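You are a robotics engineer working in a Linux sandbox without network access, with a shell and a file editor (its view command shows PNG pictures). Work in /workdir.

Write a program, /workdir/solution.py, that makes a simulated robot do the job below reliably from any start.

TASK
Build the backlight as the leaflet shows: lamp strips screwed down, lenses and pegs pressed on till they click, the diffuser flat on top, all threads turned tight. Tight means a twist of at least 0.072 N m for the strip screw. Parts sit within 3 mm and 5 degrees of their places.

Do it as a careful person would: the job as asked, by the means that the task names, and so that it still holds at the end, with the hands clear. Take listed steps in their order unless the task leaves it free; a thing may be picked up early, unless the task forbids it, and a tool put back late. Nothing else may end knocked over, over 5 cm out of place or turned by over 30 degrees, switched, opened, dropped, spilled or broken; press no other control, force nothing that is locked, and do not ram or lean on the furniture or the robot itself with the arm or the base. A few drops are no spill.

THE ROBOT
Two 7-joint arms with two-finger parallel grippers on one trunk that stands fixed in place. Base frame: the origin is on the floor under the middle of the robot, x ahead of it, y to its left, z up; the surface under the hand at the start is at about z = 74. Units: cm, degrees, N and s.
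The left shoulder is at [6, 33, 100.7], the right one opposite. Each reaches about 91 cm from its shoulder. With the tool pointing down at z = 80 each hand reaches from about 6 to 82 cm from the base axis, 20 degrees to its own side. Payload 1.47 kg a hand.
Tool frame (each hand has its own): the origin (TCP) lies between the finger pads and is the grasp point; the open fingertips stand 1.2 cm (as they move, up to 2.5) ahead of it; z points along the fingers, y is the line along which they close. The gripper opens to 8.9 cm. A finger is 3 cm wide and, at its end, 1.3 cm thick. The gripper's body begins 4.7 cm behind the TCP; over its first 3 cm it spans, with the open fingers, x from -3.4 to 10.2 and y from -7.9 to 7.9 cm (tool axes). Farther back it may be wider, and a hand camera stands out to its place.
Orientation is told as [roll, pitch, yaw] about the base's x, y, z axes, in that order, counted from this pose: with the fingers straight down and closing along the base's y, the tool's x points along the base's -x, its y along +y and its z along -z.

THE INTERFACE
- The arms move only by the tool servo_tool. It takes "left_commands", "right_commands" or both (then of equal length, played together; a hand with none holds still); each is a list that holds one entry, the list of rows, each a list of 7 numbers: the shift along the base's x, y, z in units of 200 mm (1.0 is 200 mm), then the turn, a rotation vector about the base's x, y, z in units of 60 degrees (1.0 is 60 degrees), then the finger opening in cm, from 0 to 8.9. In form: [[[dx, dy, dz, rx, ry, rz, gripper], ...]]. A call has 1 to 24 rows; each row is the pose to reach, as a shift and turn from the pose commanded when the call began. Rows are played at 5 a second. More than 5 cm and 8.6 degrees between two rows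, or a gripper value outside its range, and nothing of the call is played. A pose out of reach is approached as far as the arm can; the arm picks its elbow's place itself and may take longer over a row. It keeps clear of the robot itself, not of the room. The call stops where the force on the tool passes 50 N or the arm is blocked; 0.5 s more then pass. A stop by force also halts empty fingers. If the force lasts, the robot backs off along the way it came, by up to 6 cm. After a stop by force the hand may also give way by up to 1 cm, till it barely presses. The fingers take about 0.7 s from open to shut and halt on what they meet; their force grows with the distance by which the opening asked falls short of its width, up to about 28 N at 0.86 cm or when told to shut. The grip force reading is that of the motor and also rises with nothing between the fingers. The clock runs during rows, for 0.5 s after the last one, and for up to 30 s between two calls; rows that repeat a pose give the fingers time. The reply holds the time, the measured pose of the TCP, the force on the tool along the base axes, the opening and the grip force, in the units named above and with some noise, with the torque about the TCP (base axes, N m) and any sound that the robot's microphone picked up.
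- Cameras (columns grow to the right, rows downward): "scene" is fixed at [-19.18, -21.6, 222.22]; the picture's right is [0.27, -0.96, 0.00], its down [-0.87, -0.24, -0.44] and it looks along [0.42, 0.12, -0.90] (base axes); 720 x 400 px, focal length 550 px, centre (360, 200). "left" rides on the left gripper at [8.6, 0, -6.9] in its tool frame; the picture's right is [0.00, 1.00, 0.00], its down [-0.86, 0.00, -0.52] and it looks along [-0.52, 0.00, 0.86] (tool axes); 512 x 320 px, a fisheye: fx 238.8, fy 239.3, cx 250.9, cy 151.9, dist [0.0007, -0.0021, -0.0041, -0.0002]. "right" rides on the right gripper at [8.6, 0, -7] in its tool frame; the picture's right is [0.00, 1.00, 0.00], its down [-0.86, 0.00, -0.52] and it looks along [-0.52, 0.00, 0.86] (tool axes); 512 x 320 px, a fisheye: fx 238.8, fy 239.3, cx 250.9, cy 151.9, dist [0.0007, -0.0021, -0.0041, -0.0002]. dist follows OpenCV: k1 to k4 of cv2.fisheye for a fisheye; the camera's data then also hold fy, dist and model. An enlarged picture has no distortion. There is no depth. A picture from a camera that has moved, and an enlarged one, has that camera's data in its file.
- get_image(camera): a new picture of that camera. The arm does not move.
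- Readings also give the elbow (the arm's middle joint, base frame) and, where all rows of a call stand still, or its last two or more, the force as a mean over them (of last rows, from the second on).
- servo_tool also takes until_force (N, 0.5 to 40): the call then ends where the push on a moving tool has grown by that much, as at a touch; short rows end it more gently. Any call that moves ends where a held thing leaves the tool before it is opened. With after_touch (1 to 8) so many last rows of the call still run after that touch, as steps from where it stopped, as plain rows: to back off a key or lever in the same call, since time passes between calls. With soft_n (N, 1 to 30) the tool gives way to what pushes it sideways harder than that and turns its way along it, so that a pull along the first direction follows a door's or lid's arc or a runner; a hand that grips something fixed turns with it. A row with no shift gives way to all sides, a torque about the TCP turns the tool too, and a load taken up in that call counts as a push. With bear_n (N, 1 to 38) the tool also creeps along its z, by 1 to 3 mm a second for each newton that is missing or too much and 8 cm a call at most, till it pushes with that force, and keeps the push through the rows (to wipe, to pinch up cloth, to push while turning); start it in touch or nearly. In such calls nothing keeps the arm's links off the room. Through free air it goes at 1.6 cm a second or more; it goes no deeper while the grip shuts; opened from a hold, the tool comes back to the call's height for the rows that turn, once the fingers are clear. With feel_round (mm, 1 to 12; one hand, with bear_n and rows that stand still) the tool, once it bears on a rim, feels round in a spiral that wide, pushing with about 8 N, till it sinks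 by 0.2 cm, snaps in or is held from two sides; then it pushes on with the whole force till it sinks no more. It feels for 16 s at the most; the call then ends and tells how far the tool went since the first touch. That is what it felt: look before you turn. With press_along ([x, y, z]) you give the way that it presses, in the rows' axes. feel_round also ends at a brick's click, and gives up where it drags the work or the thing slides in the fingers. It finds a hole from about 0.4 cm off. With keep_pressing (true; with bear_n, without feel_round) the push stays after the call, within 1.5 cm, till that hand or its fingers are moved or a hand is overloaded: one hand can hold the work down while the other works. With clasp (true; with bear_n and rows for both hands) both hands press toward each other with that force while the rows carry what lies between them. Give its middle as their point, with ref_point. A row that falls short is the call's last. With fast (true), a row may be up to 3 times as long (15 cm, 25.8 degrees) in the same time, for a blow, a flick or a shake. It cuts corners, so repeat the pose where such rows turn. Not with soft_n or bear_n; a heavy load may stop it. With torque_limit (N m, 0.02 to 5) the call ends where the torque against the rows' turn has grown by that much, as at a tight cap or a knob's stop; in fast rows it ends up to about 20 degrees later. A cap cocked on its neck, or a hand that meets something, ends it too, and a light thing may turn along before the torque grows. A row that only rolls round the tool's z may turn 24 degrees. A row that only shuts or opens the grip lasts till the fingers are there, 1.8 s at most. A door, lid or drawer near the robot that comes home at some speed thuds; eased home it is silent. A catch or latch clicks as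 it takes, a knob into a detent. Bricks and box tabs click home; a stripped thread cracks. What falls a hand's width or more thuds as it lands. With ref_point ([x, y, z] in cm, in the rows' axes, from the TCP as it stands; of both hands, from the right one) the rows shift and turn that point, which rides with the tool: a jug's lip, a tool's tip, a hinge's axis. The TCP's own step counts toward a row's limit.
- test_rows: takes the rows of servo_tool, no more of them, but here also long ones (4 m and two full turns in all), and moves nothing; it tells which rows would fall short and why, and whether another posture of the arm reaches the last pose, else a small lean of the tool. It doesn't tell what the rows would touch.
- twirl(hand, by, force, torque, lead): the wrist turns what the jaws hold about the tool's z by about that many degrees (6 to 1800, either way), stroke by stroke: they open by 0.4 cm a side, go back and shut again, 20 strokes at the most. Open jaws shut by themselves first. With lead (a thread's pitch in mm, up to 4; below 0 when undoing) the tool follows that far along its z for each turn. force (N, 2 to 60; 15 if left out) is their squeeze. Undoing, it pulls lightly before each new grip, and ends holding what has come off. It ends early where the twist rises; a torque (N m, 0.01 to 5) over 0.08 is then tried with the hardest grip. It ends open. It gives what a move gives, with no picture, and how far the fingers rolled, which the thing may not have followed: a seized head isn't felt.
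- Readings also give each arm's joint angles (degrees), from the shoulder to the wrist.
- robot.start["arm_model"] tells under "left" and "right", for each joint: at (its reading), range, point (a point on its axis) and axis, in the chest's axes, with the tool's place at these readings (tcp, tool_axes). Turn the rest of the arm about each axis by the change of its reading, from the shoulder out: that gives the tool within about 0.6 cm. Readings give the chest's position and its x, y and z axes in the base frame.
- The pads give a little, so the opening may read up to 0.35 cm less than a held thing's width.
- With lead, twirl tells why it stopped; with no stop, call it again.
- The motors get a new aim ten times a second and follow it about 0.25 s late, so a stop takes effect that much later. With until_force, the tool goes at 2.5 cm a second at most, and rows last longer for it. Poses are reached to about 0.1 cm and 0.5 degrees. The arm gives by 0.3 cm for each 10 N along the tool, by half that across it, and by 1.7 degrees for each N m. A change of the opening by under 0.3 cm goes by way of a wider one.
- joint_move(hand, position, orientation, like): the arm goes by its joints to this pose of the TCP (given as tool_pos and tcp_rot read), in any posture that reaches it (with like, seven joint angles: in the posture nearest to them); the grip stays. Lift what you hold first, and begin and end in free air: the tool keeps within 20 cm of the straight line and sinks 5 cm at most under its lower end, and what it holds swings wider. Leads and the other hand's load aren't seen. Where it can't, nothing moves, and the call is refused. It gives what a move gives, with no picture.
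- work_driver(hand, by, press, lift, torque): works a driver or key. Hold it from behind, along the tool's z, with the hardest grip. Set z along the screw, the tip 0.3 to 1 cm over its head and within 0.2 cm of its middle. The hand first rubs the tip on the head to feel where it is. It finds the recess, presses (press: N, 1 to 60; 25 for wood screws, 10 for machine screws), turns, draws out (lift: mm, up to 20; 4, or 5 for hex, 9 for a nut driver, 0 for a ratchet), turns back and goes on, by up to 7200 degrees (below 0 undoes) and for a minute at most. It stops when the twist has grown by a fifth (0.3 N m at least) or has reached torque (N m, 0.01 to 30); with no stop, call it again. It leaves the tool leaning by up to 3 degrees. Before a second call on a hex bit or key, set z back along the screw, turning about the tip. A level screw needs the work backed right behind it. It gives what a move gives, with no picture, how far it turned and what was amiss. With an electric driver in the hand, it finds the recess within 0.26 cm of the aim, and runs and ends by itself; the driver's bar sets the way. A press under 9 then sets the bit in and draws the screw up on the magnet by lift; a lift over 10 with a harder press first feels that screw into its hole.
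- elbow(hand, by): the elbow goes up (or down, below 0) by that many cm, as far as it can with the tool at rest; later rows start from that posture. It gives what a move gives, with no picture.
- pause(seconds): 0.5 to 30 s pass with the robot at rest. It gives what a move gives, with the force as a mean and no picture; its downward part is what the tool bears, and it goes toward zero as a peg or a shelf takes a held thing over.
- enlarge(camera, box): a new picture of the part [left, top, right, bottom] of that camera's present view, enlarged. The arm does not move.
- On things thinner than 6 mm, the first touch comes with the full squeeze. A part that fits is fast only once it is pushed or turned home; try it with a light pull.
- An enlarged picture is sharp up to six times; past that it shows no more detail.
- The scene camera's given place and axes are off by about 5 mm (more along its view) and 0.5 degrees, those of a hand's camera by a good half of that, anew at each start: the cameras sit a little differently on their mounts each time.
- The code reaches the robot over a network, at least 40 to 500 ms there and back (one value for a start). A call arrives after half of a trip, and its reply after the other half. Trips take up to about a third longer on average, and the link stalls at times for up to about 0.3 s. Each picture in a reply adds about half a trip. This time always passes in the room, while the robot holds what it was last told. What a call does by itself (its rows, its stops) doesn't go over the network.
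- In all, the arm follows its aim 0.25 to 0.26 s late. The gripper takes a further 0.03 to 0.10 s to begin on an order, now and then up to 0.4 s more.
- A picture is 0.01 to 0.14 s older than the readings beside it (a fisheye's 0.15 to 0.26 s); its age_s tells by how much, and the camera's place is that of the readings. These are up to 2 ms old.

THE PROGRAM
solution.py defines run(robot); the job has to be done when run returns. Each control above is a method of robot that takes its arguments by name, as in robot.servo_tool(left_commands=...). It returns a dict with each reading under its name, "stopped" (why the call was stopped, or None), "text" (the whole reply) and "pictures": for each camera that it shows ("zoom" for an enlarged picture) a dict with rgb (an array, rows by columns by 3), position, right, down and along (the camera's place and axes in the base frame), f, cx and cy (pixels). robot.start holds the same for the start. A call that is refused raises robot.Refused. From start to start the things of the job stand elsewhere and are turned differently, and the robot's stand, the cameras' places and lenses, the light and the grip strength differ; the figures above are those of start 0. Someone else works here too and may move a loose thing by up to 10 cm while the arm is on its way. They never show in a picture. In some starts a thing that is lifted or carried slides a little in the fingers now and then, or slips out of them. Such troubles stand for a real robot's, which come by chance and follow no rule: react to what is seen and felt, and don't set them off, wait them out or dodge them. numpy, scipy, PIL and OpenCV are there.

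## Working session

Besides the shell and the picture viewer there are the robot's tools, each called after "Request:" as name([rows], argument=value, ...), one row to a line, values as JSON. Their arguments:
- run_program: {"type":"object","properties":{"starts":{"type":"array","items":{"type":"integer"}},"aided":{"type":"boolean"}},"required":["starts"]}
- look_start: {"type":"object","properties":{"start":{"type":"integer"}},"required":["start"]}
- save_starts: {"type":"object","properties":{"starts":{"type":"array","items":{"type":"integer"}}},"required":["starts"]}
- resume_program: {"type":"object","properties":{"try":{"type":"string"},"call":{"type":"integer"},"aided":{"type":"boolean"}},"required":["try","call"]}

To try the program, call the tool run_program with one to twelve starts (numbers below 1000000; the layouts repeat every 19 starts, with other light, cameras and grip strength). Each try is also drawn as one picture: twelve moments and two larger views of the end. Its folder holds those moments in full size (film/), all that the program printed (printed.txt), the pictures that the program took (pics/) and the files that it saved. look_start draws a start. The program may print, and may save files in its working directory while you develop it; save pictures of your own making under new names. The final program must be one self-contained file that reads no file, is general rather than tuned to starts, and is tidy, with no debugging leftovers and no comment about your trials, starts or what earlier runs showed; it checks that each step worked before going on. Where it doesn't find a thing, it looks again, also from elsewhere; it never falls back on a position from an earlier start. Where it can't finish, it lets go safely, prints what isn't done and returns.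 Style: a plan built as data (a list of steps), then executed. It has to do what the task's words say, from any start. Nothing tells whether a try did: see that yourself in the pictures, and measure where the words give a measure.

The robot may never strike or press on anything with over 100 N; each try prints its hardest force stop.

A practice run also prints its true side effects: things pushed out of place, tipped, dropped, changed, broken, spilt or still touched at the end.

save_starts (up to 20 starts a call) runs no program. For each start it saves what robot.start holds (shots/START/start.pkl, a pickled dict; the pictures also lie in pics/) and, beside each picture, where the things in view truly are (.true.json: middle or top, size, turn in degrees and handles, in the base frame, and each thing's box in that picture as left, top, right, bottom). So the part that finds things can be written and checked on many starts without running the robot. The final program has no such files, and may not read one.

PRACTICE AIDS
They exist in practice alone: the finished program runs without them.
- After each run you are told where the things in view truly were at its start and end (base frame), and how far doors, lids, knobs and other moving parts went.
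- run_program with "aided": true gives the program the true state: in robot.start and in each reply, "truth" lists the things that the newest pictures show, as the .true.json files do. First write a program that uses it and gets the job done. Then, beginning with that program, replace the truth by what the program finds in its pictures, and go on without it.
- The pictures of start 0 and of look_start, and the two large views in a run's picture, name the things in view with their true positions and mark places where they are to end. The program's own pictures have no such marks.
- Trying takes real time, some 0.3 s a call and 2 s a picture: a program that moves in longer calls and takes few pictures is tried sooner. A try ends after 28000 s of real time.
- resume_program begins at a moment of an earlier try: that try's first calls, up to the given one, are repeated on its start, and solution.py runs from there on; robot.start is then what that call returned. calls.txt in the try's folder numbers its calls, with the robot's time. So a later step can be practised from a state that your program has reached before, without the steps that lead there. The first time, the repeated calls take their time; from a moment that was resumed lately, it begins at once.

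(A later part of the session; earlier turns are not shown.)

```bash
cd /workdir && cat src/final/e_take.py
```

```text
# ---------------------------------------------------------------- taking a small part

HOVER = 3.5  # how far the hand stands back to look at what it will take or where that goes
PLAY = 0.8  # by how much the fingers open wider than the thing between them
BAYS = [(x, 0, 0) for x in (-8.5, 0, 8.5)]  # pieces of the pan's floor that stay free
OVERLAP = 0.27  # how much a hand takes of a lens on its rim, to leave the rest for the other hand
STEM_GAP = 0.45  # fingers come down round a stem this far from the body, then slide up to it


@dataclass
class Grasp:
    purpose: str  # "fit", "move" or "hand over"
    tool: Frame
    width: float
    play: float
    lean: float
    cost: float

    def resemblance(self, blocked):
        """Grows with how near the fingertips come to where they were blocked."""
        tips = fingertips(self.tool, self.width)[:, None]
        misses = np.array([apart(tips, other).min(axis=1).mean() for other in blocked])
        return np.sum(0.5 * (self.lean == 0) + 3 * np.exp(-3 * misses))


def leaning(yaw, lean):
    """The axes of a tool whose back leans toward its camera, which is on the side toward `yaw`."""
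    return turn(Z * yaw) @ turn(Y * lean) @ FLIP


def pinching(frame, yaw, lean, offset, bite):
    """The tool with the frame's origin `offset` from the pads' middle and `bite` behind their ends."""
    up = frame.axes[:, 2]
    side = unit(np.cross(up, heading(yaw)))
    axes = np.c_[np.cross(side, up), side, up] @ leaning(0, lean)
    return Frame(frame.at, axes) @ Frame([-offset, 0, bite - tip_length(2)])


def back(tool, distance):
    return tool @ Frame(Z * -distance)


def fingertips(tool, width):
    """The four corners of the pads' ends, round a thing of this width."""
    return tool([[x, y, tip_length(2)] for x in span(FINGER_HALF_WIDTH) for y in span(width / 2)])


def crowding(tool, width, play, obstacles):
    """Grows as the hand comes near the obstacles, or into them."""
    points = tool(hand_points(width, play))
    gap = min((block.gap(points).min() for block in obstacles), default=1)
    return np.interp(gap, [-3, -0.3, 0, 0.1, 0.25, 0.6], [30, 10, 3.5, 1.4, 0.3, 0])


def grasps_of(part, frame):
    """The ways to take the part as it lies.

    Upright, it can be fitted at once unless the hand has to lean to get at it. Otherwise it is
    taken by its foot and handed over. Any part may also just be moved to a bay.
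    """
    top, level, width = bearing(frame.axes[:, 2]), Frame(frame.at), 2 * part.radius
    floor, grasps = frame.at[2] - part.depth(frame), []

    def add(purpose, cost, frame, yaws, holds, width, room=0):
        for yaw, (lean, offset, bite, drawback) in product(yaws, holds):
            tool = pinching(frame, yaw, lean, offset, bite)
            scrape = max(0, floor + 0.05 - fingertips(tool, width)[:, 2].min())
            tool = tool.moved(Z * scrape)
            total = cost + drawback + 0.3 * abs(offset) - lean / 100 + 3 * scrape
            grasps.extend(Grasp(purpose, tool, width, room + play, lean, total + narrow)
                          for play, narrow in ((PLAY, 0), (PLAY / 2, 0.4)))

    bite = part.bite if is_standing(frame) else 0.32
    straight = [(0, offset, bite, 0) for offset in np.linspace(-1.2, 1.2, 9)]
    by_corner = [(lean, bite + inset - FINGER_HALF_WIDTH, bite + deeper, 0.6 - 3 * min(inset, deeper))
                 for lean in (-30, -38, -46) for inset, deeper in product((0, 0.1, 0.2), repeat=2)]
    yaws = range(0, 360, 10)
    if is_upright(frame):
        add("fit", 0, frame, yaws, straight, width)
        add("move", 0.4, frame, yaws, by_corner, width)
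        return grasps
    if is_standing(frame):  # the pads' corners hold it, and leave room for the other hand's pads
        inset = 0.27 if part is LENS else -0.18
        by_foot = [(-45, inset - FINGER_HALF_WIDTH, inset, 0)]
        add("hand over", -1.0, level, yaws, by_foot, part.foot_width)
        add("move", 1.5, level, yaws, straight + by_corner, width)
        return grasps
    for side, skew in product((0, 90, 180, 270), range(-45, 46, 15)):  # it turns square to the pads
        yaw, lengthwise = top + side + skew, side % 180 > 0
        along = heading(yaw + 90) @ frame.axes[:, 2]
        ends = along * part.h + np.outer([-1, 1], part.r) * np.sqrt(abs(1 - along ** 2))
        middle = level.moved(heading(yaw + 90) * (ends.min() + ends.max()) / 2)
        squared = np.ptp(part.h) if lengthwise else width
        add("move", 1.5 + lengthwise + abs(skew) / 30, middle, [yaw], straight + by_corner,
            squared, room=max(0, round(np.ptp(ends) - squared, 1)))
    body = part.half_body + 0.7 * part.radius * abs(frame.axes[2, 2])
    offset = -FINGER_HALF_WIDTH - body + (OVERLAP if part is LENS else -STEM_GAP)
    add("hand over", -0.8, level, [top + 180], [(0, offset, 0.42, 0)], part.foot_width)
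    return grasps


class Picker(Bench):
    """Gets small parts into a hand, upright, wherever and however they lie."""

    def examine(self, arm, sighting):
        """Looks at the part from straight above and notes how it lies; no view if it is gone."""
        part, at = sighting.shape, sighting.frame.at
        self.use(arm).peer(at, 24)
        view = arm.zoom(at, 9)
        found = identify(view, part, np.r_[at[:2], self.ground(at)])
        if found and not self.is_fitted(part, found.at):
            sighting.frame = found
            return view
        self.give_up(sighting)
        if sighting.likeness > SURE:
            self.scan(at)
        return None

    def on_ground(self, view, part, frame):
        """A part that seems to rest on a known surface is as high as that says."""
        height = self.ground(frame.at) + part.depth(frame)
        if abs(height - frame.at[2]) > 0.3:
            return frame
        return Frame(view.cast(view.project(frame.at), height), frame.axes)

    def effort(self, arm, grasp, goal):
        """What speaks against this arm for the grasp."""
        stretch = max(0, -arm.margin(back(grasp.tool, 20).at)) / 2
        swing = abs(wrap(grasp.tool.yaw, arm.outward(grasp.tool.at)) - arm.pose[5]) / 900
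        fitter = self.other(arm) if grasp.purpose == "hand over" else arm
        detour = grasp.purpose != "move" and not self.serves(fitter, goal)
        return stretch + swing + 0.9 * detour + 0.5 * (arm is not self.active)

    def serves(self, arm, goal):
        return arm.margin(goal) > 0 or arm.margin(goal) > self.other(arm).margin(goal)

    def choose_grasp(self, sighting, goal):
        """The cheapest arm and grasp within reach; crowding is reckoned only as far as needed."""
        part, frame = sighting.shape, sighting.frame
        obstacles = self.obstacles(frame.at, frame.at[2] - part.depth(frame))
        ways = [(arm, grasp) for arm, grasp in product(self.arms, grasps_of(part, frame))
                if arm.can_face(grasp.tool) and arm.margin(frame.at) > -12]
        queue = [(way[1].cost + self.effort(*way, goal), False, i) for i, way in enumerate(ways)]
        heapify(queue)
        while queue:
            cost, complete, i = heappop(queue)
            arm, grasp = ways[i]
            posture = arm, grasp.lean, round(grasp.tool.yaw / 10)
            if not complete:
                cost += crowding(grasp.tool, grasp.width, grasp.play, obstacles)
                heappush(queue, (cost + grasp.resemblance(sighting.blocked), True, i))
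            elif posture not in sighting.refused:
                if arm is not self.active or arm.reaches(back(grasp.tool, HOVER), grasp.tool):
                    grasp.crowd = crowding(grasp.tool, grasp.width, grasp.play, obstacles)  #D
                    log("   grasp", arm.side, grasp.purpose, "yaw", grasp.tool.yaw, "lean", grasp.lean, "at", grasp.tool.local(frame.at), "play", grasp.play, "cost", cost, "crowd", grasp.crowd, "refused", len(sighting.refused))  #D
                    return arm, grasp
                sighting.refused.add(posture)
        self.give_up(sighting)
        raise Mishap("the hand cannot get at it")

    def reach_in(self, arm, tool, relief=0.08):
        """From hovering to the grasp; tells by how much something kept the fingers from it.

        After a touch they draw back by `relief`, so that they do not jam as they shut.
        """
        for stop, step, force in (back(tool, 1.5), 1.0, 4), (tool, 0.3, 3):
            if arm.move(stop, step=step, until_force=force):
                short = arm.tool.local(tool.at)[2]
                arm.move(back(arm.tool, relief))
                return short
            arm.settle(stop, within=0.07)
        return 0.0

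    def pick(self, sighting, goal):
        """Takes the part up, by another grasp if the fingers meet something; gives that grasp."""
        part, at = sighting.shape, sighting.frame.at
        arm, view = self.arm_for(at, goal), None
        arm = arm if arm.margin(at) > 0 else self.arm_for(at)
        for _ in range(8):
            if view is None or arm is not self.active:
                view = self.examine(arm, sighting)
            if view is None:
                return None
            seen, (arm, grasp) = sighting.frame, self.choose_grasp(sighting, goal)
            if arm is not self.active:
                continue
            arm.travel(back(grasp.tool, HOVER), self.clear_height, grasp.width + grasp.play)
            views = [view, arm.zoom(seen.at, 6.5)]
            near = sight(views[1], part, seen, 3, 0.25)
            middle = crossing(views, [seen.at, near.at]) if near else None
            if near is None or apart(middle, seen.at) > 0.35:
                view = None
                continue
            frame = fit_part(views, part, Frame(middle, seen.axes))
            frame = sighting.frame = self.on_ground(views[1], part, frame)
            note("hover", views, part, frame, seen)  #D
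            if frame.axes[:, 2] @ seen.axes[:, 2] < np.cos(np.radians(7)):
                continue
            tool = grasp.tool.moved(frame.at - seen.at)
            if self.reach_in(arm, tool) < 0.13:
                self.forget(sighting)
                if grasp.purpose == "hand over" and part is not LENS and not is_standing(frame):
                    arm.set_grip(grasp.width + 0.4)
                    arm.settle(tool @ Frame(X * (0.1 - STEM_GAP)), within=0.07)
                askew = grasp.purpose == "move" and not is_standing(frame)
                others = (2 * part.radius, grasp.width + grasp.play - PLAY / 2) if askew else ()
                arm.grasp(part, frame, grasp.width, *others)
                arm.lean = grasp.lean
                arm.lift()
                return grasp
            log("   blocked", arm.tool.local(tool.at), fingertips(arm.tool, grasp.width)[:, 2].min())  #D
            sighting.blocked.append(fingertips(tool, grasp.width))
            arm.move(back(tool, HOVER), step=1.5)
        self.give_up(sighting)
        raise Mishap("the fingers could not get round it")

    def set_down(self, arm, taken_at=(0, 0)):
        """Puts the held part down in a free bay; a lying one so that either hand can take its foot."""
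        part = arm.load

        def drawback(bay):
            others = sum(apart(s.frame.at, bay) < 3.5 for s in self.sightings if s.likeness > SURE)
            stretch = max(0, -min(either.margin(bay) for either in self.arms))
            return 10 * others + stretch + 2 * (apart(taken_at, bay) < 3.5)

        def pointing(yaw):
            """Level and of length 1 toward the top of a lying part; zero for a standing one."""
            top = leaning(yaw, arm.lean) @ arm.held.axes[:, 2]
            return heading(bearing(top)) * (abs(top[2]) < 0.7)

        bay = min(self.pan(BAYS), key=drawback)
        yaw = min(arm.outward(bay) + np.arange(-145, 146, 5),
                  key=lambda yaw: abs(yaw - arm.outward(bay)) / 1e4 - pointing(yaw) @ Y)
        axes, spot = leaning(yaw, arm.lean), bay + 1.2 * pointing(yaw)
        arm.travel(Frame(spot + Z * 3.5 - axes @ arm.held.at, axes), self.clear_height)
        arm.shift(Z * -1.8, step=1.0, until_force=3) or arm.shift(Z * -2, step=0.12, until_force=2)
        self.sightings.append(Sighting(part, arm.tool @ arm.held, 1.0))
        arm.release(arm.opening + PLAY)
        arm.move(back(arm.tool, 4), step=1.5)

    def take_over(self, taker, tool, frame, width):
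        """The taker, which hovers at `tool`, grips what the other hand holds; that one lets go."""
        giver = self.other(taker)
        check(self.reach_in(taker, tool, relief=0.04) < 0.25, "the hands met")
        taker.grasp(giver.load, frame, width)
        taker.lean = 0
        giver.release(giver.opening + 1.5)
        giver.move(back(giver.tool, 8), step=2)
        self.use(taker)

    def hand_over(self, giver):
        """The giver holds a part by its foot; the other hand takes it by its body, from its top."""
        taker, part, sign = self.other(giver), giver.load, giver.sign
        inverted = giver.held.tilt < 70
        meeting = Frame(self.pan([-9, 0, 17]), leaning(90 * sign, 62 if inverted else 45))
        giver.travel(meeting @ Frame(-giver.held.at), self.clear_height)
        frame = giver.tool @ giver.held
        askew = part is SCREW and not inverted  # the fingers may meet, and must not pass each other
        tool = pinching(frame, 0 if inverted else -90 * sign, 0, -1.2 * askew, part.bite)
        self.active = None
        taker.travel(back(tool, 9), 0, 2 * part.radius + (PLAY / 2 if askew else PLAY))
        taker.move(back(tool, HOVER), step=2)
        view = taker.zoom(frame.at, 6)
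        view.camera = frame.inverse() @ view.camera
        near = sight(view, part, Frame(), 1.6, 0.25)
        check(near, "it has slid in the fingers")
        log("   meeting", tool.local(frame(near.at)) - tool.local(frame.at))  #D
        shift = tool.axes[:, 1] * (frame.axes @ near.at @ tool.axes[:, 1])
        self.take_over(taker, tool.moved(shift), frame.moved(shift), 2 * part.radius)

    def fetch(self, part, goal):
        """Gets one such part, upright, into a hand that reaches the goal; gives that arm.

        Gives None if a part is found to sit fast at the goal already.
        """
        for _ in range(12):
            sighting = self.next_sighting(part)
            try:
                grasp = self.pick(sighting, goal)
            except Stuck:
                check(apart(sighting.frame.at, goal) < 0.4, "it does not come loose")
                self.active.shift(Z * 4)
                return None
            if grasp and grasp.purpose == "hand over":
                self.hand_over(self.active)
            if grasp and grasp.purpose != "move" and self.serves(self.active, goal):
                return self.active
            if grasp:
                self.set_down(self.active, sighting.frame.at)
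        raise Mishap("none could be taken upright")
```

```bash
cd /workdir && cat src/final/f_steps.py src/final/g_run.py src/final/z_dev.py src/sel.py src/t13.py
```

```text
# ---------------------------------------------------------------- the steps

TIGHT = 0.14  # N m, with a wide margin
STROKE = 290  # of the wrist as the fingers turn a screw
EDGE = Frame([-DIFFUSER_HALF[0], -5.5, -DIFFUSER_THICKNESS])  # where the diffuser is held
HOOK_SLOPE, SLIDE_SLOPE = 31, 50  # of the finger as it goes under the plate, and as it slips out
GRIP_SLOPE = 13  # of the plate as the hand shuts; on a steeper one it would creep off the pad
SET_SLOPE = 22  # of the plate as it is set down; this keeps the wrist high over the table


def from_above(spots):
    """The tools, either way round, whose fingertips are at these frames."""
    return [spot @ Frame(Z * tip_length(2), turn(Z * side) @ FLIP)
            for spot in spots for side in (0, 180)]


SIDE_HOLDS = from_above([Frame(Z * -0.7)])  # of the screwdriver; the first one faces its tip
END_HOLD = Frame(X * (-3.2 - tip_length(2)), np.c_[-Y, -Z, X])


def under(plate, slope, opening, depth=2.5):
    """The tool whose lower pad is under the plate's near edge, dipping by `slope` against it."""
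    pad = plate @ EDGE @ Frame(axes=turn(Y * slope) @ turn(Z * 35) @ np.c_[Y, Z, X])
    return pad @ Frame([0, opening / 2, depth - tip_length(opening)])


PINCHED = under(Frame(), 0, DIFFUSER_THICKNESS).inverse()  # the plate in the shut hand


def raised(plate, angle, pivot):
    """The plate with its near edge raised, turned about a line `pivot` beyond its middle."""
    return plate @ Frame(X * pivot, turn(Y * angle)) @ Frame(X * -pivot)


class Job(Picker):
    """The steps of the job. Each raises Mishap unless it has worked."""

    def get_ready(self):
        self.find_pan()
        self.feel_floor()
        for arm in self.active, self.other(self.active):
            self.calibrate(arm)
        self.find_mat()

    def line_up(self, arm, hover, mark, place, size):
        """Hovers over the pan and corrects the pan's place by a mark; finds it anew if it is gone."""
        for _ in range(3):
            self.use(arm).travel(hover(), self.clear_height)
            expected = self.pan @ Frame(place())
            found = sight(arm.zoom(expected.at, size), mark, expected, 1.6, 0.45)
            if found and apart(found.at, expected.at) < 0.7:
                self.pan = self.pan.moved(found.at - expected.at)
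                return
            self.find_pan()
        raise Mishap("its place in the pan was not seen")

    # Long things: the strips and the screwdriver

    def see_long(self, shape, first, goal):
        """Finds it, and tells from a closer look which end is which."""
        frame = self.locate(shape, spun(0, 360, 2), first, 2.0)
        arm = self.use(self.arm_for(frame.at, goal))
        arm.peer(frame.at, 34)
        view = arm.zoom(frame.at, 31)
        frame = sight(view, shape, frame, 3, 0.5, spun(-2, 2.1, 0.5) + spun(178, 182.1, 0.5))
        check(frame, "it is not where it was seen")
        return view, with_slope([view], shape, frame)

    def hover_at(self, view, shape, frame, ways, width):
        """Hovers at the best of the ways (arm, hold, goal) and looks again; gives frame and hold."""
        pegs = search(view, PEG, UPRIGHT, frame.at - Z * 0.5, 14, 0.06, 0.45)
        obstacles = self.obstacles(frame.at, frame.at[2] - STRIP_TOP)
        obstacles += [PEG.block(peg) for _, peg in pegs if PEG.likeness(view, peg) > 0.45]

        def risk(way):
            arm, hold, goal = way
            tight = crowding(frame @ hold, width, PLAY, obstacles)
            tried = sum(max(0, 4 - apart(frame(hold.at), spot)) for spot in self.fumbles)
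            stretch = max(0, 3 - arm.margin(frame(hold.at), goal(hold.at)))
            swing = abs(arm.pose_of(goal @ hold)[5] - arm.pose_of(frame @ hold)[5]) / 50
            lopsided = 0.02 * abs(hold.at[0])
            return tight + tried + stretch + swing + lopsided + 0.3 * (arm is not self.active)

        ways = [(arm, hold, goal) for arm, hold, goal in ways
                if arm.can_face(frame @ hold) and arm.can_face(goal @ hold)]
        check(ways, "the hand cannot turn it far enough")
        arm, hold, _ = min(ways, key=risk)
        self.use(arm).travel(back(frame @ hold, HOVER), self.clear_height, width + 1.0)
        views = [view, arm.zoom(frame(hold.at * X), 14)]
        near = sight(views[1], shape, frame, 2, 0.45)
        check(near, "it was moved while the hand came")
        frame = Frame(crossing(views, [frame.at, near.at]), frame.axes)
        frame = refine(views, shape, frame, (X, Y, Z), [frame.axes[:, 1], Z], (3.0, 1.2))
        note("long", views, shape, frame)  #D
        return frame, hold

    def grip_long(self, shape, frame, width):
        self.fumbles.append(self.active.tool.at)
        self.active.grasp(shape, frame, width)
        self.active.lift()
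        self.fumbles = []

    def hover_at_strip(self, view, strip, spots, goals):
        ways = product(self.arms, from_above(spots), goals)
        return self.hover_at(view, STRIP, strip, ways, STRIP_WIDTH)

    def bridges(self):
        """Where a strip can wait, across the pan's walls."""
        return [self.pan @ Frame([-8, 0, PAN_RIM + STRIP_TOP], axes) for axes in spun(-90, 91, 180)]

    def bridge_strip(self, arm):
        tool = min((bridge @ arm.held.inverse() for bridge in self.bridges()),
                   key=lambda tool: abs(arm.pose_of(tool)[5] - arm.pose[5]))
        arm.travel(tool.moved(Z * 2), self.clear_height + 1)
        arm.shift(Z * -2, step=0.3, until_force=3)
        arm.release(STRIP_WIDTH + PLAY)
        arm.shift(Z * 4)

    def pick_strip(self, goal):
        """A strip that lies flat is too thin to grip; it is first propped up by its connector."""
        spots = [Frame([along, 0, -0.35]) for along in np.arange(-6, 4.6, 1.5)]
        for _ in range(2):
            view, strip = self.see_long(STRIP, self.pan([-40, 3, 0]), goal.at)
            strip, hold = self.hover_at_strip(view, strip, spots, [goal])
            arm = self.active
            propped = strip.at[2] > self.ground(strip.at) + 0.5 and len(self.fumbles) % 2 == 0
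            if propped and self.reach_in(arm, strip @ hold) < 0.1:
                self.grip_long(STRIP, strip, STRIP_WIDTH)
                return arm
            arm.shift(Z * 3)
            strip, hold = self.hover_at_strip(view, strip, [CONNECTOR], self.bridges())
            check(self.reach_in(self.active, strip @ hold) < 0.3, "the fingers met something")
            self.grip_long(STRIP, strip, CONNECTOR_WIDTH)
            self.bridge_strip(self.active)
            self.trouble = self.pan.at
        raise Mishap("the fingers met something beside the strip")

    def lower_strip(self, arm, tool):
        """Down onto the pins; if it lands on top of them, it is rubbed round till it sinks."""
        arm.move(tool.moved(Z * 1.1), step=1.5)
        arm.settle(tool.moved(Z * 1.1))
        arm.shift(Z * -1.3, step=0.2, until_force=3)
        for radius in 0.12, 0.22:
            height = arm.tool.at[2] - tool.at[2]
            log("   strip height", arm.tool.at - tool.at)  #D
            if height > 0.3:
                rub = [tool.moved(radius * heading(50 * k) + Z * height, Z * 4 * radius * np.sin(1.3 * k))
                       for k in range(20)]
                arm.move(*rub, tool.moved(Z * height), bear_n=2)
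        log("   strip height", arm.tool.at - tool.at)  #D

    def lay_strip(self, lane):
        place = Frame([0, lane, STRIP_TOP])
        arm = self.pick_strip(self.pan @ place)
        self.line_up(arm, lambda: (self.pan @ place @ arm.held.inverse()).moved(Z * (HOVER + 1)),
                     HOLE, lambda: [4.5 * np.sign(arm.held.axes[0, 0]), 0, 0], 16)
        expected = arm.tool @ arm.held
        view = arm.zoom(arm.tool([5, 0, arm.held.at[2]]), 12)
        held = sight(view, STRIP, expected, 5, 0.2)
        held = held and with_slope([view], STRIP, held)
        note("held strip", [view], STRIP, held, expected)  #D
        check(held and view.match(STRIP, held) > 0.45, "the strip has slid in the fingers")
        arm.held = arm.tool.inverse() @ held
        self.lower_strip(arm, self.pan @ place @ arm.held.inverse())
        arm.release(STRIP_WIDTH + PLAY)
        arm.shift(Z * 4)
        view = self.find_pan()
        strip = sight(view, STRIP, self.pan @ place, 1.5, 0.5, spun(-1.5, 1.6, 0.5))
        check(strip, "the strip is not in its place")
        ends = [[x, 0, 0] for x in PINS]
        log("   strip ends", apart(strip(ends), (self.pan @ place)(ends)))  #D
        check(apart(strip(ends), (self.pan @ place)(ends)).max() < 0.17, "the strip is off its pins")
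        self.book(STRIP, place.at)

    # Lenses, pegs and screws

    def bring_over(self, arm, place, yaw, aside=(0, 0, 0)):
        """Lowers the held part onto its place till it touches; gives the tool with the part home."""
        part = arm.load

        def home():
            tool = downward(self.pan([*place, part.seat_z]), yaw)
            return tool.moved(-tool.axes @ arm.held.at)

        self.line_up(arm, lambda: home().moved(Z * (HOVER + 0.3)), part.mark,
                     lambda: [*place, part.mark_z], 5)
        expected = arm.tool @ arm.held
        view = arm.zoom(expected.at, 4.5)
        held = sight(view, part, expected, 1.6, 0.2)
        check(held, "it has slid in the fingers")
        note("held", [view], part, held, expected)  #D
        arm.held = arm.tool.inverse() @ held
        start = home().moved(Z * (part.mark_z - part.seat_z + part.foot + 0.3) + aside)
        arm.move(start, step=1.5, until_force=3)
        arm.settle(start, within=0.04)
        arm.clicked = False
        arm.shift(Z * (home().at[2] - start.at[2] - 0.3), step=0.15, until_force=3)
        log("   touch", arm.tool.at - home().at)  #D
        return home()

    def press_on(self, part, place):
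        goal = self.pan([*place, 0])
        arm = self.fetch(part, goal)
        if arm is None:
            return self.book(part, [*place, part.seat_z])
        yaw = min(self.pan.yaw + np.array([0, 180]), key=lambda yaw: abs(wrap(yaw - arm.outward(goal))))
        home = self.bring_over(arm, place, yaw)
        for options in dict(bear_n=8), dict(bear_n=13), dict(bear_n=14, feel_round=3):
            if not arm.clicked:
                arm.servo([arm.pose] * 6, **options)
                log("   pressed", arm.tool.at - home.at)  #D
        check(arm.clicked, "it did not click")
        self.book(part, [*place, part.seat_z])
        arm.release(2 * part.radius + PLAY)
        arm.shift(Z * 4)

    def start_screw(self, lane):
        """Turns the screw into its hole till a light pull shows that the thread has caught."""
        goal = self.pan([0, lane, 0])
        arm = self.fetch(SCREW, goal)
        if arm is None:
            return self.book(SCREW, [0, lane, SCREW.seat_z])
        for aside in 0 * X, 0 * X, *0.09 * heading(np.array([0, 120, 240])):
            self.bring_over(arm, (0, lane), arm.outward(goal) + 135, aside)
            arm.revolve(arm.tool(arm.held.at), -280, 20, bear_n=4)
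            for _ in range(7):
                arm.shift(Z * 0.3, step=0.15, rest=3)
                log("   pull", arm.force[2], arm.tool.at)  #D
                if arm.force[2] < -2:
                    self.book(SCREW, [0, lane, SCREW.seat_z])
                    arm.shift(Z * -0.15)
                    arm.release(2 * SCREW.radius + PLAY)
                    return arm.shift(Z * 4)
        raise Mishap("its thread does not catch")

    def spin_down(self, lane):
        """Turns the screw down by its head, stroke by stroke, with the fingertips on the strip."""
        self.find_pan()
        hole, opening = self.pan([0, lane, STRIP_TOP]), 2 * SCREW.radius + PLAY
        arm = self.use(self.arm_for(hole))
        start = downward(hole + Z * (tip_length(2) + 0.25), arm.outward(hole) + STROKE / 2)
        arm.travel(back(start, HOVER), 0, opening)
        check(self.reach_in(arm, start) < 0.15, "the fingers met the screw's head")
        for _ in range(7):
            arm.follow([np.r_[arm.pose[:5], arm.pose_of(start)[5]]], swing=20)
            arm.settle(start)
            arm.shift(Z * -0.5, step=0.1, until_force=1.5)
            arm.set_grip(0)
            log("   spin", arm.tool.at - hole, "w", arm.opening, np.array(arm.force))  #D
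            if abs(arm.opening - 2 * SCREW.radius) < 0.15:
                end = np.r_[hole[:2], arm.pose[2:5], arm.pose[5] - STROKE]
                arm.follow([end], swing=20, rest=0, bear_n=2)
            arm.set_grip(opening)
            arm.shift(Z * 0.25)
        arm.shift(Z * 4)
        dev_tight(self, arm, hole)  #D

    # The screwdriver

    def see_driver(self):
        first = self.cradle or (self.mat @ CRADLE if self.mat else self.pan @ Frame(X * -24))
        view, driver = self.see_long(DRIVER, first.at, first.at)
        self.cradle = self.cradle or driver
        at_home = apart(driver.at, self.cradle.at) < 2.5
        return view, driver, at_home and abs(wrap(driver.yaw - self.cradle.yaw)) < 15

    def pick_driver(self, view, driver, arms, holds):
        ways = product(arms, holds, [self.cradle])
        driver, hold = self.hover_at(view, DRIVER, driver, ways, DRIVER_WIDTH)
        check(self.reach_in(self.active, driver @ hold) < 0.4, "the fingers met something")
        self.grip_long(DRIVER, driver, DRIVER_WIDTH)

    def pass_driver(self, taker, hold):
        """The hands close across each other, so that their pads set the handle straight."""
        giver = self.use(self.other(taker))
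        meeting = Frame([40, 0, self.table + 18], leaning(90, 65) @ FLIP)
        giver.travel(meeting @ giver.held.inverse(), self.clear_height)
        driver = giver.tool @ giver.held
        self.active = None
        taker.travel(back(driver @ hold, 12), 0, DRIVER_WIDTH + 2.5)
        taker.move(back(driver @ hold, HOVER), step=2)
        self.take_over(taker, driver @ hold, driver, DRIVER_WIDTH)

    def lay_driver(self):
        if self.right.load is DRIVER and self.right.held.axes[2, 0] > 0.7:
            self.pass_driver(self.left, SIDE_HOLDS[0])
        arm = self.use(self.left if self.left.load is DRIVER else self.right)
        arm.travel(self.cradle.moved(Z * 2.5) @ arm.held.inverse(), self.clear_height)
        arm.shift(Z * -3, step=0.25, until_force=2.5)
        arm.release(DRIVER_WIDTH + 1.0)
        arm.shift(Z * 5)

    def put_driver_back(self):
        """Lays it where it was taken, and fetches it there if it lies elsewhere."""
        for _ in range(3):
            if DRIVER in (self.left.load, self.right.load):
                self.lay_driver()
            view, driver, at_home = self.see_driver()
            if at_home:
                return view, driver
            self.pick_driver(view, driver, self.arms, SIDE_HOLDS)
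        raise Mishap("it does not stay in its place")

    def take_driver(self):
        """The left hand takes it up; the right one takes it over by its end."""
        view, driver, _ = self.see_driver()
< truncated lines 308-420 >
...k_down(plate.at, 37)
        view = self.active.zoom(plate.at, 46)
        fits = [refine([view], DIFFUSER, plate, shifts, turns, (3.0, 1.5))
                for shifts, turns in (((X, Y), [Z]), ((X, Y, Z), (X, Y, Z)))]
        plate = fits[int(view.match(DIFFUSER, fits[1]) > view.match(DIFFUSER, fits[0]) + 0.05)]
        note("plate", [view], DIFFUSER, plate)  #D
        return plate

    def lay_diffuser(self):
        plate = self.find_diffuser(self.pan([33, 2, 0]))
        if apart(plate.at, self.pan.at) < 22:  # it has slipped onto the pan
            return
        arm = self.pick_diffuser(plate)
        self.active = self.left
        self.find_pan()
        self.left.peer(self.pan([-8, 0, PAN_RIM]), 40)
        short = self.seat() @ Frame(X * -0.6)
        start = (arm.tool @ arm.held).moved(-2 * plate.axes[:, 0])
        goal = raised(short, SET_SLOPE, DIFFUSER_HALF[0])
        swing = Rotation.from_matrix(goal.axes @ start.axes.T).as_rotvec(degrees=True)
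        way = [start.moved(share * (goal.at - start.at) + Z * 8, share * swing)
               for share in np.linspace(0, 1, 10)]
        arm.move(*[frame @ arm.held.inverse() for frame in way], step=2, swing=4)
        for height in 2.0, 1.3:
            goal = raised(short, self.see_held_diffuser().tilt, DIFFUSER_HALF[0])
            arm.move(goal.moved(Z * height) @ arm.held.inverse(), step=1, swing=2)
        arm.settle(goal.moved(Z * 1.3) @ arm.held.inverse())
        arm.shift(Z * -1.6, step=0.3)
        arm.shift(short.axes[:, 0] * 0.7, step=0.1, until_force=2)
        self.lower_diffuser()

    def nudge_diffuser(self, plate):
        """Pushes the plate's edge in where it is farthest out, by 6 cm at most."""
        seat, (length, width) = self.seat(), DIFFUSER_HALF
        plate = Frame([*plate.at[:2], seat.at[2]], turn(Z * plate.yaw))
        spots = [Frame(axes=turn(Z * 90 * side)) @ Frame([out, share * (half - 5), 0])
                 for side, (out, half) in enumerate([(length, width), (width, length)] * 2)
                 for share in (-1, 0, 1)]
        excess, edge = max(((-(plate @ spot).local(seat(spot.at))[0], plate @ spot) for spot in spots
                            if self.arm_for(plate(spot.at)).margin(plate(spot.at)) > 0),
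                           key=lambda push: push[0])
        way = edge(np.outer([0.8, -min(excess + 0.2, 6)], X) + X * FINGER_HALF_WIDTH)
        beside_pan = (abs(self.pan.local(way)[:, :2]) - PAN_HALF).max(axis=1).min() > 2.5
        arm = self.use(self.arm_for(*way))
        tool = downward(way[0] + Z * (tip_length(0) - (0.8 if beside_pan else 0.05)),
                        wrap(2 * edge.yaw, 2 * arm.outward(edge.at)) / 2)
        arm.travel(back(tool, HOVER), self.clear_height, 0)
        if self.reach_in(arm, tool) < 0.3 + 0.3 * beside_pan:
            arm.shift(way[1] - way[0], step=0.3, until_force=3.5)
            arm.shift(edge.axes[:, 0] * 0.5)
        log("   nudged", plate.local(edge.at), excess, beside_pan, edge.local(arm.tool.at))  #D
        arm.shift(Z * 4)

    def feel_diffuser(self, plate, rub):
        """Tells by a touch whether it lies flat; if not, `rub` drags it home with a wiggle."""
        seat = self.seat()
        arm = self.use(self.arm_for(plate.at, seat.at))
        tool = downward(np.r_[plate.at[:2], seat.at[2] + tip_length(0)], arm.outward(seat.at))
        arm.travel(back(tool, 2), self.clear_height, 0)
        arm.shift(Z * -2.5, step=0.15, until_force=2)
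        height, offset = arm.tool.at[2] - tool.at[2], seat.local(tool.at) * [1, 1, 0]
        flat = abs(height) < 0.17 and np.linalg.norm(offset) < 1.2
        log("   seat", offset, plate.yaw - seat.yaw, height)  #D
        if rub and not flat:
            way = [offset * X * share + 0.45 * Y * np.sin(k * np.pi / 2)
                   for k, share in enumerate(np.linspace(1, -0.15, 21))]
            way += [0.02 * k * heading(50 * k) for k in range(20, -1, -1)]
            arm.move(*[arm.tool.moved(seat.axes @ (spot - offset)) for spot in way],
                     step=0.4, bear_n=3)
        arm.shift(Z * 5)
        return flat

    def seat_diffuser(self):
        """Looks and feels whether the plate lies flat between the guides; works it in till it does."""
        plate, rub = self.seat(), False
        for _ in range(24):
            plate = self.find_diffuser(plate.at)
            near = apart(plate.at, self.pan.at) < 7 and abs(plate.yaw - self.seat().yaw) < 4
            rub = near and not rub
            if near and self.feel_diffuser(plate, rub):
                return
            if not rub:
                self.nudge_diffuser(plate)
        raise Mishap("it does not drop between the guides")

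    def book(self, shape, place):
        self.fitted.append((shape, place))
        self.wanted[shape] -= 1

    def let_go(self):
        """Takes the hands up and puts down what they still hold."""
        for arm in self.right, self.left:
            if arm is self.active or self.active is None:
                with suppress(Mishap):
                    if arm.move(back(arm.tool, 3), step=1.0, until_force=5):
                        arm.release(min(OPEN, arm.opening + PLAY))
                        arm.move(back(arm.tool, 3), step=1.0, until_force=15)
        for arm in self.arms:
            if arm.load is STRIP:
                self.bridge_strip(self.use(arm))
            elif arm.load is DRIVER:
                self.lay_driver()
            elif arm.load is DIFFUSER:
                self.drop_diffuser()
            elif arm.load:
                self.set_down(self.use(arm))

    def recover(self):
        """After a mishap: hands free, and a fresh look round where it happened."""
        self.trouble = (self.active or self.left).tool.at
        self.let_go()
        if any(self.wanted.values()):
            self.find_pan()
        if not self.wanted[STRIP] and any(self.wanted.values()):
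            self.scan(self.trouble)

    def withdraw(self):
        with suppress(Mishap):
            self.let_go()
        for arm in self.arms:
            with suppress(Mishap):
                arm.park()

# ---------------------------------------------------------------- the plan

ATTEMPTS = 8
TROUBLES = Mishap, ValueError, IndexError, cv2.error  # a misleading picture can upset a fit


def make_plan():
    """The leaflet's steps in their order: what is to be done, the step, and its arguments."""
    return [
        ("find the pan and set the cameras right", Job.get_ready, ()),
        *[("lay a lamp strip on its pins", Job.lay_strip, (lane,)) for lane in LANES],
        *[("start a screw by hand", Job.start_screw, (lane,)) for lane in LANES],
        *[("spin a screw down", Job.spin_down, (lane,)) for lane in LANES],
        *[("turn a screw tight", Job.tighten, (lane,)) for lane in LANES],
        ("put the screwdriver back", Job.put_driver_back, ()),
        *[("press a lens on", Job.press_on, (LENS, (x, lane))) for x in LEDS for lane in LANES],
        *[("press a peg in", Job.press_on, (PEG, (x, 0))) for x in PEG_HOLES],
        ("lay the diffuser on top", Job.lay_diffuser, ()),
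        ("seat the diffuser between the guides", Job.seat_diffuser, ()),
    ]


def carry_out(job, task, step, arguments):
    for _ in range(ATTEMPTS):
        try:
            log("==", task, arguments[-1:])  #D
            step(job, *arguments)
            return True
        except TROUBLES as mishap:
            print(f"{task}: {mishap}")
            log("!! MISHAP", task, mishap, "" if isinstance(mishap, Mishap) else traceback.format_exc())  #D
        try:
            job.recover()
        except TROUBLES as mishap:
            print(f"while recovering: {mishap}")
            log("!! RECOVER", mishap, "" if isinstance(mishap, Mishap) else traceback.format_exc())  #D
    return False


def run(robot):
    robot = Recorder(robot)  #D
    job, plan = Job(robot), make_plan()
    plan = dev_plan(job, plan)  #D
    while plan and carry_out(job, *plan[0]):
        plan.pop(0)
        job.trouble = None
        checkpoint(job, plan)  #D
    job.withdraw()
    for task, _, _ in plan:
        print("Not done:", task)

# ======== dev hooks
import pickle, time, os, traceback
T0=time.time(); OUT=open('out.txt','w',buffering=1); REC=None
def _r(x):
    if isinstance(x,(np.ndarray,float,np.floating)): return np.round(np.asarray(x,float),2).tolist()
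    return x
def log(*a): print(*[_r(x) for x in a],file=OUT)
class Recorder:
    def __init__(s,robot):
        global REC; REC=s
        s.r=robot; s.start=robot.start; s.Refused=robot.Refused; s.n=0; s.t=0; s.truth={}; s.last=[]; s.f=open('pics.pkl','wb'); s.k=0
    def __getattr__(s,name):
        def call(**kw):
            s.n+=1
            r=getattr(s.r,name)(**kw); s.t=r.get('time',s.t)
            for k,p in r.get('pictures',{}).items():
                if name in('enlarge','get_image'):
                    s.k+=1; p['id']=s.k; p['truth']=r.get('truth') or []
                    q=dict(p); q['rgb']=cv2.imencode('.jpg',p['rgb'],[1,97])[1]; q['side']=kw['camera']; q['fix']=FIXES.get(kw['camera'],lambda:0)()
                    pickle.dump(q,s.f); s.f.flush()
                    for t in p['truth']: s.truth[t['name'],tuple(np.round(t['centre'],0))]=t
            return r
        return call
FIXES={}
def name_of(shape): return getattr(shape,'name',None) or [k for k,v in globals().items() if v is shape][0]
TRUE={'lens':'lamp lens','peg':'support peg','screw':'strip screw','STRIP':'lamp strip','PAN':'backlight pan','PAN_MARKS':'backlight pan','DIFFUSER':'diffuser plate'}
def note(tag,views,shape,frame,expected=None):
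    n=name_of(shape); ids=[v.picture.get('id') for v in views]
    if frame is None: return log('  ',tag,n,ids,'NONE')
    with open('fits.pkl','ab') as f: pickle.dump((tag,n,ids,frame.at,frame.axes),f)
    tt=[t for t in views[-1].picture.get('truth',[]) if t['name']==TRUE.get(n) and apart(t['centre'],frame.at)<3]
    t=min(tt,key=lambda t:apart(t['centre'],frame.at)) if tt else None
    sc=[round(float(shape.likeness(v,frame) if hasattr(shape,'likeness') else v.match(shape,frame)),2) for v in views]
    log('  ',tag,n,ids,sc,frame.at,'y%.1f t%.0f'%(frame.yaw,frame.tilt),*(['d',frame.at-expected.at] if expected else []),*(['TRUE',t['centre'][:2],t['foot_top_z'],t['yaw'],t['tilt']] if t else []))
def _say(s,o):
    extra=[l for l in s.reply['text'].split('\n') if not l.startswith(('left','right','chest','time')) and 'asked' not in l]
    log('   >',s.side[0],o,s.pose,'F',np.array(s.reply[s.side+'_contact_force']),'w',s.opening,'STOP' if s.reply['stopped'] else '',*[e[:300] for e in extra])
Arm.say=_say
def report(job):
    for shape in SCREW,LENS,PEG:
        n=name_of(shape); T=[t for t in REC.truth.values() if t['name']==TRUE[n]]
        S=sorted((s for s in job.sightings if s.shape is shape),key=lambda s:-s.likeness)
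        log('  seen',n,' '.join('%.2f%s%s'%(s.likeness,'L'*int(s.frame.tilt>40),'*' if any(apart(s.frame.at,t['centre'])<1.2 for t in T) else '(%.0f,%.0f)'%tuple(s.frame.at[:2])) for s in S[:job.wanted[shape]+6]))
        log('    true',[(*t['centre'][:2],t['foot_top_z'][0],t['tilt']) for t in T])
def state(job,plan):
    if not job.mat: return {}
    f=lambda F:(F.at.tolist(),F.axes.tolist())
    return dict(left=len(plan),table=float(job.table),pan=f(job.pan),fix=[a.fix.tolist() for a in job.arms],active=(job.active or job.left).side,
      fitted=[(name_of(s),list(map(float,p))) for s,p in job.fitted],sightings=[(name_of(s.shape),f(s.frame),float(s.likeness)) for s in job.sightings],surveys=job.surveys,mat=f(job.mat),cradle=job.cradle and f(job.cradle),loads=[a.load and (name_of(a.load),f(a.held)) for a in job.arms],grips=[float(a.grip) for a in job.arms])
def checkpoint(job,plan):
    log('-- done; call',REC.n,'t',REC.t,'rt',round(time.time()-T0))
    with open('states.txt','a') as f: f.write(repr((REC.n,state(job,plan)))+'\n')
def dev_plan(job,plan):
    for a in job.arms: FIXES[a.side]=lambda a=a:a.fix.copy()
    if 'STATE' in globals():
        S=STATE; sh=lambda n:globals()[n.upper()]; F=lambda f:Frame(f[0],np.array(f[1]))
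        job.table=S['table']; job.pan=F(S['pan']); job.active=getattr(job,S['active']); job.surveys=S['surveys']
        for a,x,g in zip(job.arms,S['fix'],S['grips']): a.fix=np.array(x); a.grip=g
        job.mat=F(S['mat']); job.cradle=S['cradle'] and F(S['cradle'])
        for a,l in zip(job.arms,S['loads']):
            if l: a.load,a.held=sh(l[0]),F(l[1])
        for n,p in S['fitted']: job.book(sh(n),p)
        job.sightings=[Sighting(sh(n),F(f),l) for n,f,l in S['sightings']]
        plan=plan[len(plan)-S['left']:]
    return dev_filter(job,plan) if 'dev_filter' in globals() else plan
def dev_tight(job,arm,hole): pass
_run=run
def run(robot):
    try: _run(robot)
    except Exception: log(traceback.format_exc()); print("CRASH")
STARTS={3: [48.23, 20.4, 99.15], 8: [45.71, 20.99, 104.65], 5: [45.07, 10.56, 101.68], 17: [38.28, 8.23, 107.99], 9: [38.6, 25.53, 109.07], 2: [43.0, 17.11, 100.76], 11: [43.16, 16.72, 101.27], 13: [36.3, 14.69, 109.09], 6: [46.37, 22.94, 99.85], 14: [51.6, 9.14, 101.59], 7: [43.8, 14.94, 105.35], 0: [47.43, 46.19, 108.36], 10: [46.56, 26.21, 99.36], 18: [40.28, 22.79, 104.77], 15: [58.31, 32.33, 101.22], 12: [40.53, 22.35, 106.21], 16: [42.48, 18.36, 104.37], 4: [46.36, 33.07, 105.83], 1: [47.23, 43.34, 100.68]}
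def which(job):
    p=np.array(job.robot.start['left_tool_pos']); return min(STARTS,key=lambda k:np.linalg.norm(p-STARTS[k]))
def once(f,*a):
    def step(job):
        try: f(job,*a)
        except Mishap as m:
            log('X MISHAP',m)
            with suppress(Mishap): job.let_go()
    return ('exp',step,())
def tr(arm,at,name,r=2):
    T=arm.zoom(at,6).picture['truth']
    return [(t['centre'],t['yaw'],t['tilt'],t['foot_top_z'][0]) for t in T if name in t['name'] and apart(t['centre'],at)<r]
ATTEMPTS=3
DROP={0:1,1:2,2:4,5:5,6:6,7:7,8:8,9:10}
def plate_truth(job):
    at=job.pan([10,0,3]); v=job.look_down(at,40).zoom(at,60)
    log('X plate',v.picture['id'],job.pan.at,job.pan.yaw,[(t['name'],t['centre'],t['size'],t['yaw'],t['tilt'],t['foot_top_z']) for t in v.picture['truth'] if 'diffuser' in t['name']])
def dropping(job,k):
    mv=Arm.move
    def move(s,*tools,**o):
        if len(tools)==10 and s.load is DIFFUSER:
            Arm.move=mv
            mv(s,*tools[:k],**o); s.release(1.2); mv(s,back(s.tool,3.2),step=3); s.load=DIFFUSER
            s.check_load(True)
        return mv(s,*tools,**o)
    Arm.move=move
    try: job.lay_diffuser()
    except Mishap as m:
        log('X MISHAP',m); job.active=job.right; job.recover(); job.swing_out(); job.right.park()
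    plate_truth(job)
def dev_filter(job,plan):
    k=which(job)
    if k in DROP:
        job.wanted.update({STRIP:0,SCREW:0,PEG:0,LENS:0})
        return [plan[0],once(dropping,DROP[k])]
    if k==18:
        job.wanted.update({PEG:0,LENS:0}); return plan[:5]
    job.wanted.update({STRIP:0,SCREW:0,LENS:0})
    return [plan[0]]+plan[18:22]
```

```bash
cd /workdir && sed -n 262,425p src/final/f_steps.py; cat ed.py lg.sh
```

```text
        first = self.cradle or (self.mat @ CRADLE if self.mat else self.pan @ Frame(X * -24))
        view, driver = self.see_long(DRIVER, first.at, first.at)
        self.cradle = self.cradle or driver
        at_home = apart(driver.at, self.cradle.at) < 2.5
        return view, driver, at_home and abs(wrap(driver.yaw - self.cradle.yaw)) < 15

    def pick_driver(self, view, driver, arms, holds):
        ways = product(arms, holds, [self.cradle])
        driver, hold = self.hover_at(view, DRIVER, driver, ways, DRIVER_WIDTH)
        check(self.reach_in(self.active, driver @ hold) < 0.4, "the fingers met something")
        self.grip_long(DRIVER, driver, DRIVER_WIDTH)

    def pass_driver(self, taker, hold):
        """The hands close across each other, so that their pads set the handle straight."""
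        giver = self.use(self.other(taker))
        meeting = Frame([40, 0, self.table + 18], leaning(90, 65) @ FLIP)
        giver.travel(meeting @ giver.held.inverse(), self.clear_height)
        driver = giver.tool @ giver.held
        self.active = None
        taker.travel(back(driver @ hold, 12), 0, DRIVER_WIDTH + 2.5)
        taker.move(back(driver @ hold, HOVER), step=2)
        self.take_over(taker, driver @ hold, driver, DRIVER_WIDTH)

    def lay_driver(self):
        if self.right.load is DRIVER and self.right.held.axes[2, 0] > 0.7:
            self.pass_driver(self.left, SIDE_HOLDS[0])
        arm = self.use(self.left if self.left.load is DRIVER else self.right)
        arm.travel(self.cradle.moved(Z * 2.5) @ arm.held.inverse(), self.clear_height)
        arm.shift(Z * -3, step=0.25, until_force=2.5)
        arm.release(DRIVER_WIDTH + 1.0)
        arm.shift(Z * 5)

    def put_driver_back(self):
        """Lays it where it was taken, and fetches it there if it lies elsewhere."""
        for _ in range(3):
            if DRIVER in (self.left.load, self.right.load):
                self.lay_driver()
            view, driver, at_home = self.see_driver()
            if at_home:
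                return view, driver
            self.pick_driver(view, driver, self.arms, SIDE_HOLDS)
        raise Mishap("it does not stay in its place")

    def take_driver(self):
        """The left hand takes it up; the right one takes it over by its end."""
        view, driver, _ = self.see_driver()
        if self.left.margin(driver.at) < 0 or not self.left.can_face(driver @ SIDE_HOLDS[0]):
            view, driver = self.put_driver_back()
        self.pick_driver(view, driver, [self.left], SIDE_HOLDS[:1])
        self.pass_driver(self.right, END_HOLD)

    def find_bit(self):
        """Feels and sees where the screwdriver's tip is; gives its frame in the tool's."""
        arm = self.right
        tip = (arm.held @ DRIVER_TIP).at
        self.line_up(arm, lambda: downward(self.pan(Z * 3), arm.outward(self.pan.at)) @ Frame(-tip),
                     MIDDLE_HOLES, lambda: [0, 0, 0], 14)
        arm.shift(Z * -2, step=0.5, until_force=2) or arm.shift(Z * -2.5, step=0.15, until_force=2)
        early = self.pan.local(arm.tool(tip))[2]
        tip, arm.held = tip + Z * early, arm.held.moved(Z * early)
        arm.shift(Z * 2.5)
        bit = sight(arm.zoom(arm.tool(tip - Z), 7), BIT, arm.tool @ Frame(tip), 4, 0.4)
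        check(bit, "the screwdriver has slid in the fingers")
        tip = arm.tool.local(bit.at)
        log("   aim", tip, early)  #D
        return Frame(tip, turn(np.degrees(np.cross(Z, unit(tip)))))

    def tighten(self, lane):
        """Turns the screwdriver on the screw till the bit sits in the recess and the twist is up."""
        arm, head = self.right, SCREW.seat_z + SCREW.h[-1]
        if arm.load is not DRIVER:
            self.take_driver()
        for aside in 0 * X, *0.08 * heading(np.arange(9) * 137):
            bit = self.find_bit()
            over = self.pan([0, lane, head + 0.6]) + aside
            start = downward(over, arm.outward(over) + 65) @ bit.inverse()
            arm.move(start.moved(Z), start, step=1.5, rest=3)
            arm.point(bit.at, over)
            arm.shift(Z * -1.2, step=0.15, until_force=2)
            log("   touched", self.pan.local(arm.tool(bit.at)))  #D
            resists = arm.revolve(arm.tool(bit.at), -132, 6, bear_n=8, torque_limit=TIGHT)
            depth = head - self.pan.local(arm.tool(bit.at))[2]
            log("   stroke", wrap(start.yaw - arm.tool.yaw), resists, "depth", depth, self.pan.local(arm.tool(bit.at)), np.array(arm.force))  #D
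            arm.revolve(arm.tool(bit.at), 3, 3)
            if resists:  # a screw that is tight resists again at once
                resists = arm.revolve(arm.tool(bit.at), -24, 6, bear_n=8, torque_limit=TIGHT)
                log("   again", wrap(start.yaw - arm.tool.yaw), resists)  #D
                arm.revolve(arm.tool(bit.at), 3, 3)
            arm.shift(Z, step=0.25)
            arm.shift(Z * 2)
            dev_tight(self, arm, over)  #D
            if resists and 0.22 < depth < 0.55:
                return
        raise Mishap("it does not get tight")

    # The diffuser

    def seat(self):
        """The diffuser's frame when it lies on the pan, with its near edge at the right."""
        return self.pan @ Frame(Z * (PAN_RIM + DIFFUSER_THICKNESS), turn(Z * 180))

    def swing_out(self):
        """Takes the right hand to where it changes between pointing down and lying flat."""
        self.right.travel(downward(self.right.shoulder + [29, -25, 0], -190), 0, OPEN)

    def pick_diffuser(self, plate):
        """Hooks a finger under the near edge, raises that a little, and shuts the hand on it."""
        arm = self.use(self.right)
        self.swing_out()
        before = under(plate @ Frame(X * -3.5), HOOK_SLOPE, OPEN)
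        arm.move(before.moved(Z * 8))
        near = sight(arm.zoom(plate(X * -6), 30), DIFFUSER, plate, 3, 0.5)
        check(near and apart(near.at, plate.at) < 0.7, "it was moved while the hand came")
        hooked = under(plate.moved(Z * -0.3), HOOK_SLOPE, OPEN)
        check(not arm.move(before, hooked, step=1.5, until_force=6), "the finger met something under it")
        arm.move(*[under(raised(plate, angle, 13.5), slope - angle, OPEN)
                   for angle, slope in np.linspace((1, HOOK_SLOPE), (5, GRIP_SLOPE), 5)],
                 step=1.2, swing=4, rest=0)
        reach = tip_length(0) - tip_length(OPEN)  # the fingers get longer as they shut
        arm.servo([arm.pose_of(back(arm.tool, reach * share)) for share in (0.6, 1)], [OPEN, 0])
        arm.grasp(DIFFUSER, arm.tool @ PINCHED, DIFFUSER_THICKNESS)
        return arm

    def see_held_diffuser(self):
        """The left camera tells how the plate has sagged and slid in the right hand."""
        arm = self.right
        view = self.left.zoom(self.pan([-1, 0, PAN_RIM]), 50)
        guesses = [raised(arm.tool @ arm.held, sag, -DIFFUSER_HALF[0]) for sag in (0, 4, 8)]
        fits = [sight(view, DIFFUSER, guess, 12, 0.2, spun(-16, 16.1, 2)) for guess in guesses]
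        fits = [refine([view], DIFFUSER, fit, (X, Y, Z), (X, Y, Z)) for fit in fits if fit]
        plate = max(fits, key=lambda fit: view.match(DIFFUSER, fit), default=None)
        note("held plate", [view], DIFFUSER, plate, arm.tool @ arm.held)  #D
        check(plate and view.match(DIFFUSER, plate) > 0.5, "it is not seen in the hand")
        arm.held = arm.tool.inverse() @ plate
        return plate

    def lower_diffuser(self):
        """With the far edge on the pan: opens the hand, lowers the near edge and slips out."""
        arm, seat = self.right, self.seat()
        plate, hinge = arm.tool @ PINCHED, seat @ Frame(X * DIFFUSER_HALF[0])
        grips = np.linspace(DIFFUSER_THICKNESS, OPEN, 14).tolist()
        arm.load, arm.grip = None, OPEN
        arm.servo([arm.pose_of(under(plate, 0, grip)) for grip in grips[1:] + [OPEN]], grips)
        fall = np.degrees(np.arcsin(seat.local((plate @ EDGE).at)[2] / (2 * DIFFUSER_HALF[0]))) - 5
        arm.move(*[under(hinge @ Frame(axes=turn(Y * -angle)) @ hinge.inverse() @ plate, slope, OPEN)
                   for angle, slope in np.linspace((0, 0), (fall, fall + SLIDE_SLOPE - plate.tilt), 9)],
                 step=1.2, swing=5)
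        away = -seat.axes[:, 0]
        arm.shift(2.6 * away - Z, step=0.5, until_force=5)
        arm.shift(2 * away + Z, step=1)
        arm.shift(Z * 10)
        self.swing_out()
        arm.park()

    def find_diffuser(self, first):
        """Its frame, the way round that is nearest to the seat's; it may lie a little aslant."""
        plate = self.locate(DIFFUSER, spun(-30, 150, 2), first, 3.3)
        if apart(plate.at, self.active.tool(self.active.eye.camera.at)) > 5:
            self.look_down(plate.at, 37)
        view = self.active.zoom(plate.at, 46)
        fits = [refine([view], DIFFUSER, plate, shifts, turns, (3.0, 1.5))
                for shifts, turns in (((X, Y), [Z]), ((X, Y, Z), (X, Y, Z)))]
        plate = fits[int(view.match(DIFFUSER, fits[1]) > view.match(DIFFUSER, fits[0]) + 0.05)]
        note("plate", [view], DIFFUSER, plate)  #D
def sub(f,a,b,cnt=1):
    p='/workdir/src/final/'+f; s=open(p).read(); assert a in s,(f,a); open(p,'w').write(s.replace(a,b,cnt))
def between(f,a,b,new):
    p='/workdir/src/final/'+f; s=open(p).read(); i=s.index(a); j=s.index(b,i); open(p,'w').write(s[:i]+new+s[j:])
#!/bin/bash
# lg.sh RUN from to
sed -n "${2:-1},${3:-9999}p" /workdir/runs/$1/out.txt | sed -e 's/, /,/g' -e "s/'until_force'/uf/; s/'torque_limit'/tq/; s/'bear_n'/bn/; s/^   //; s/\.0\b//g" | cut -c1-${W:-190}
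```

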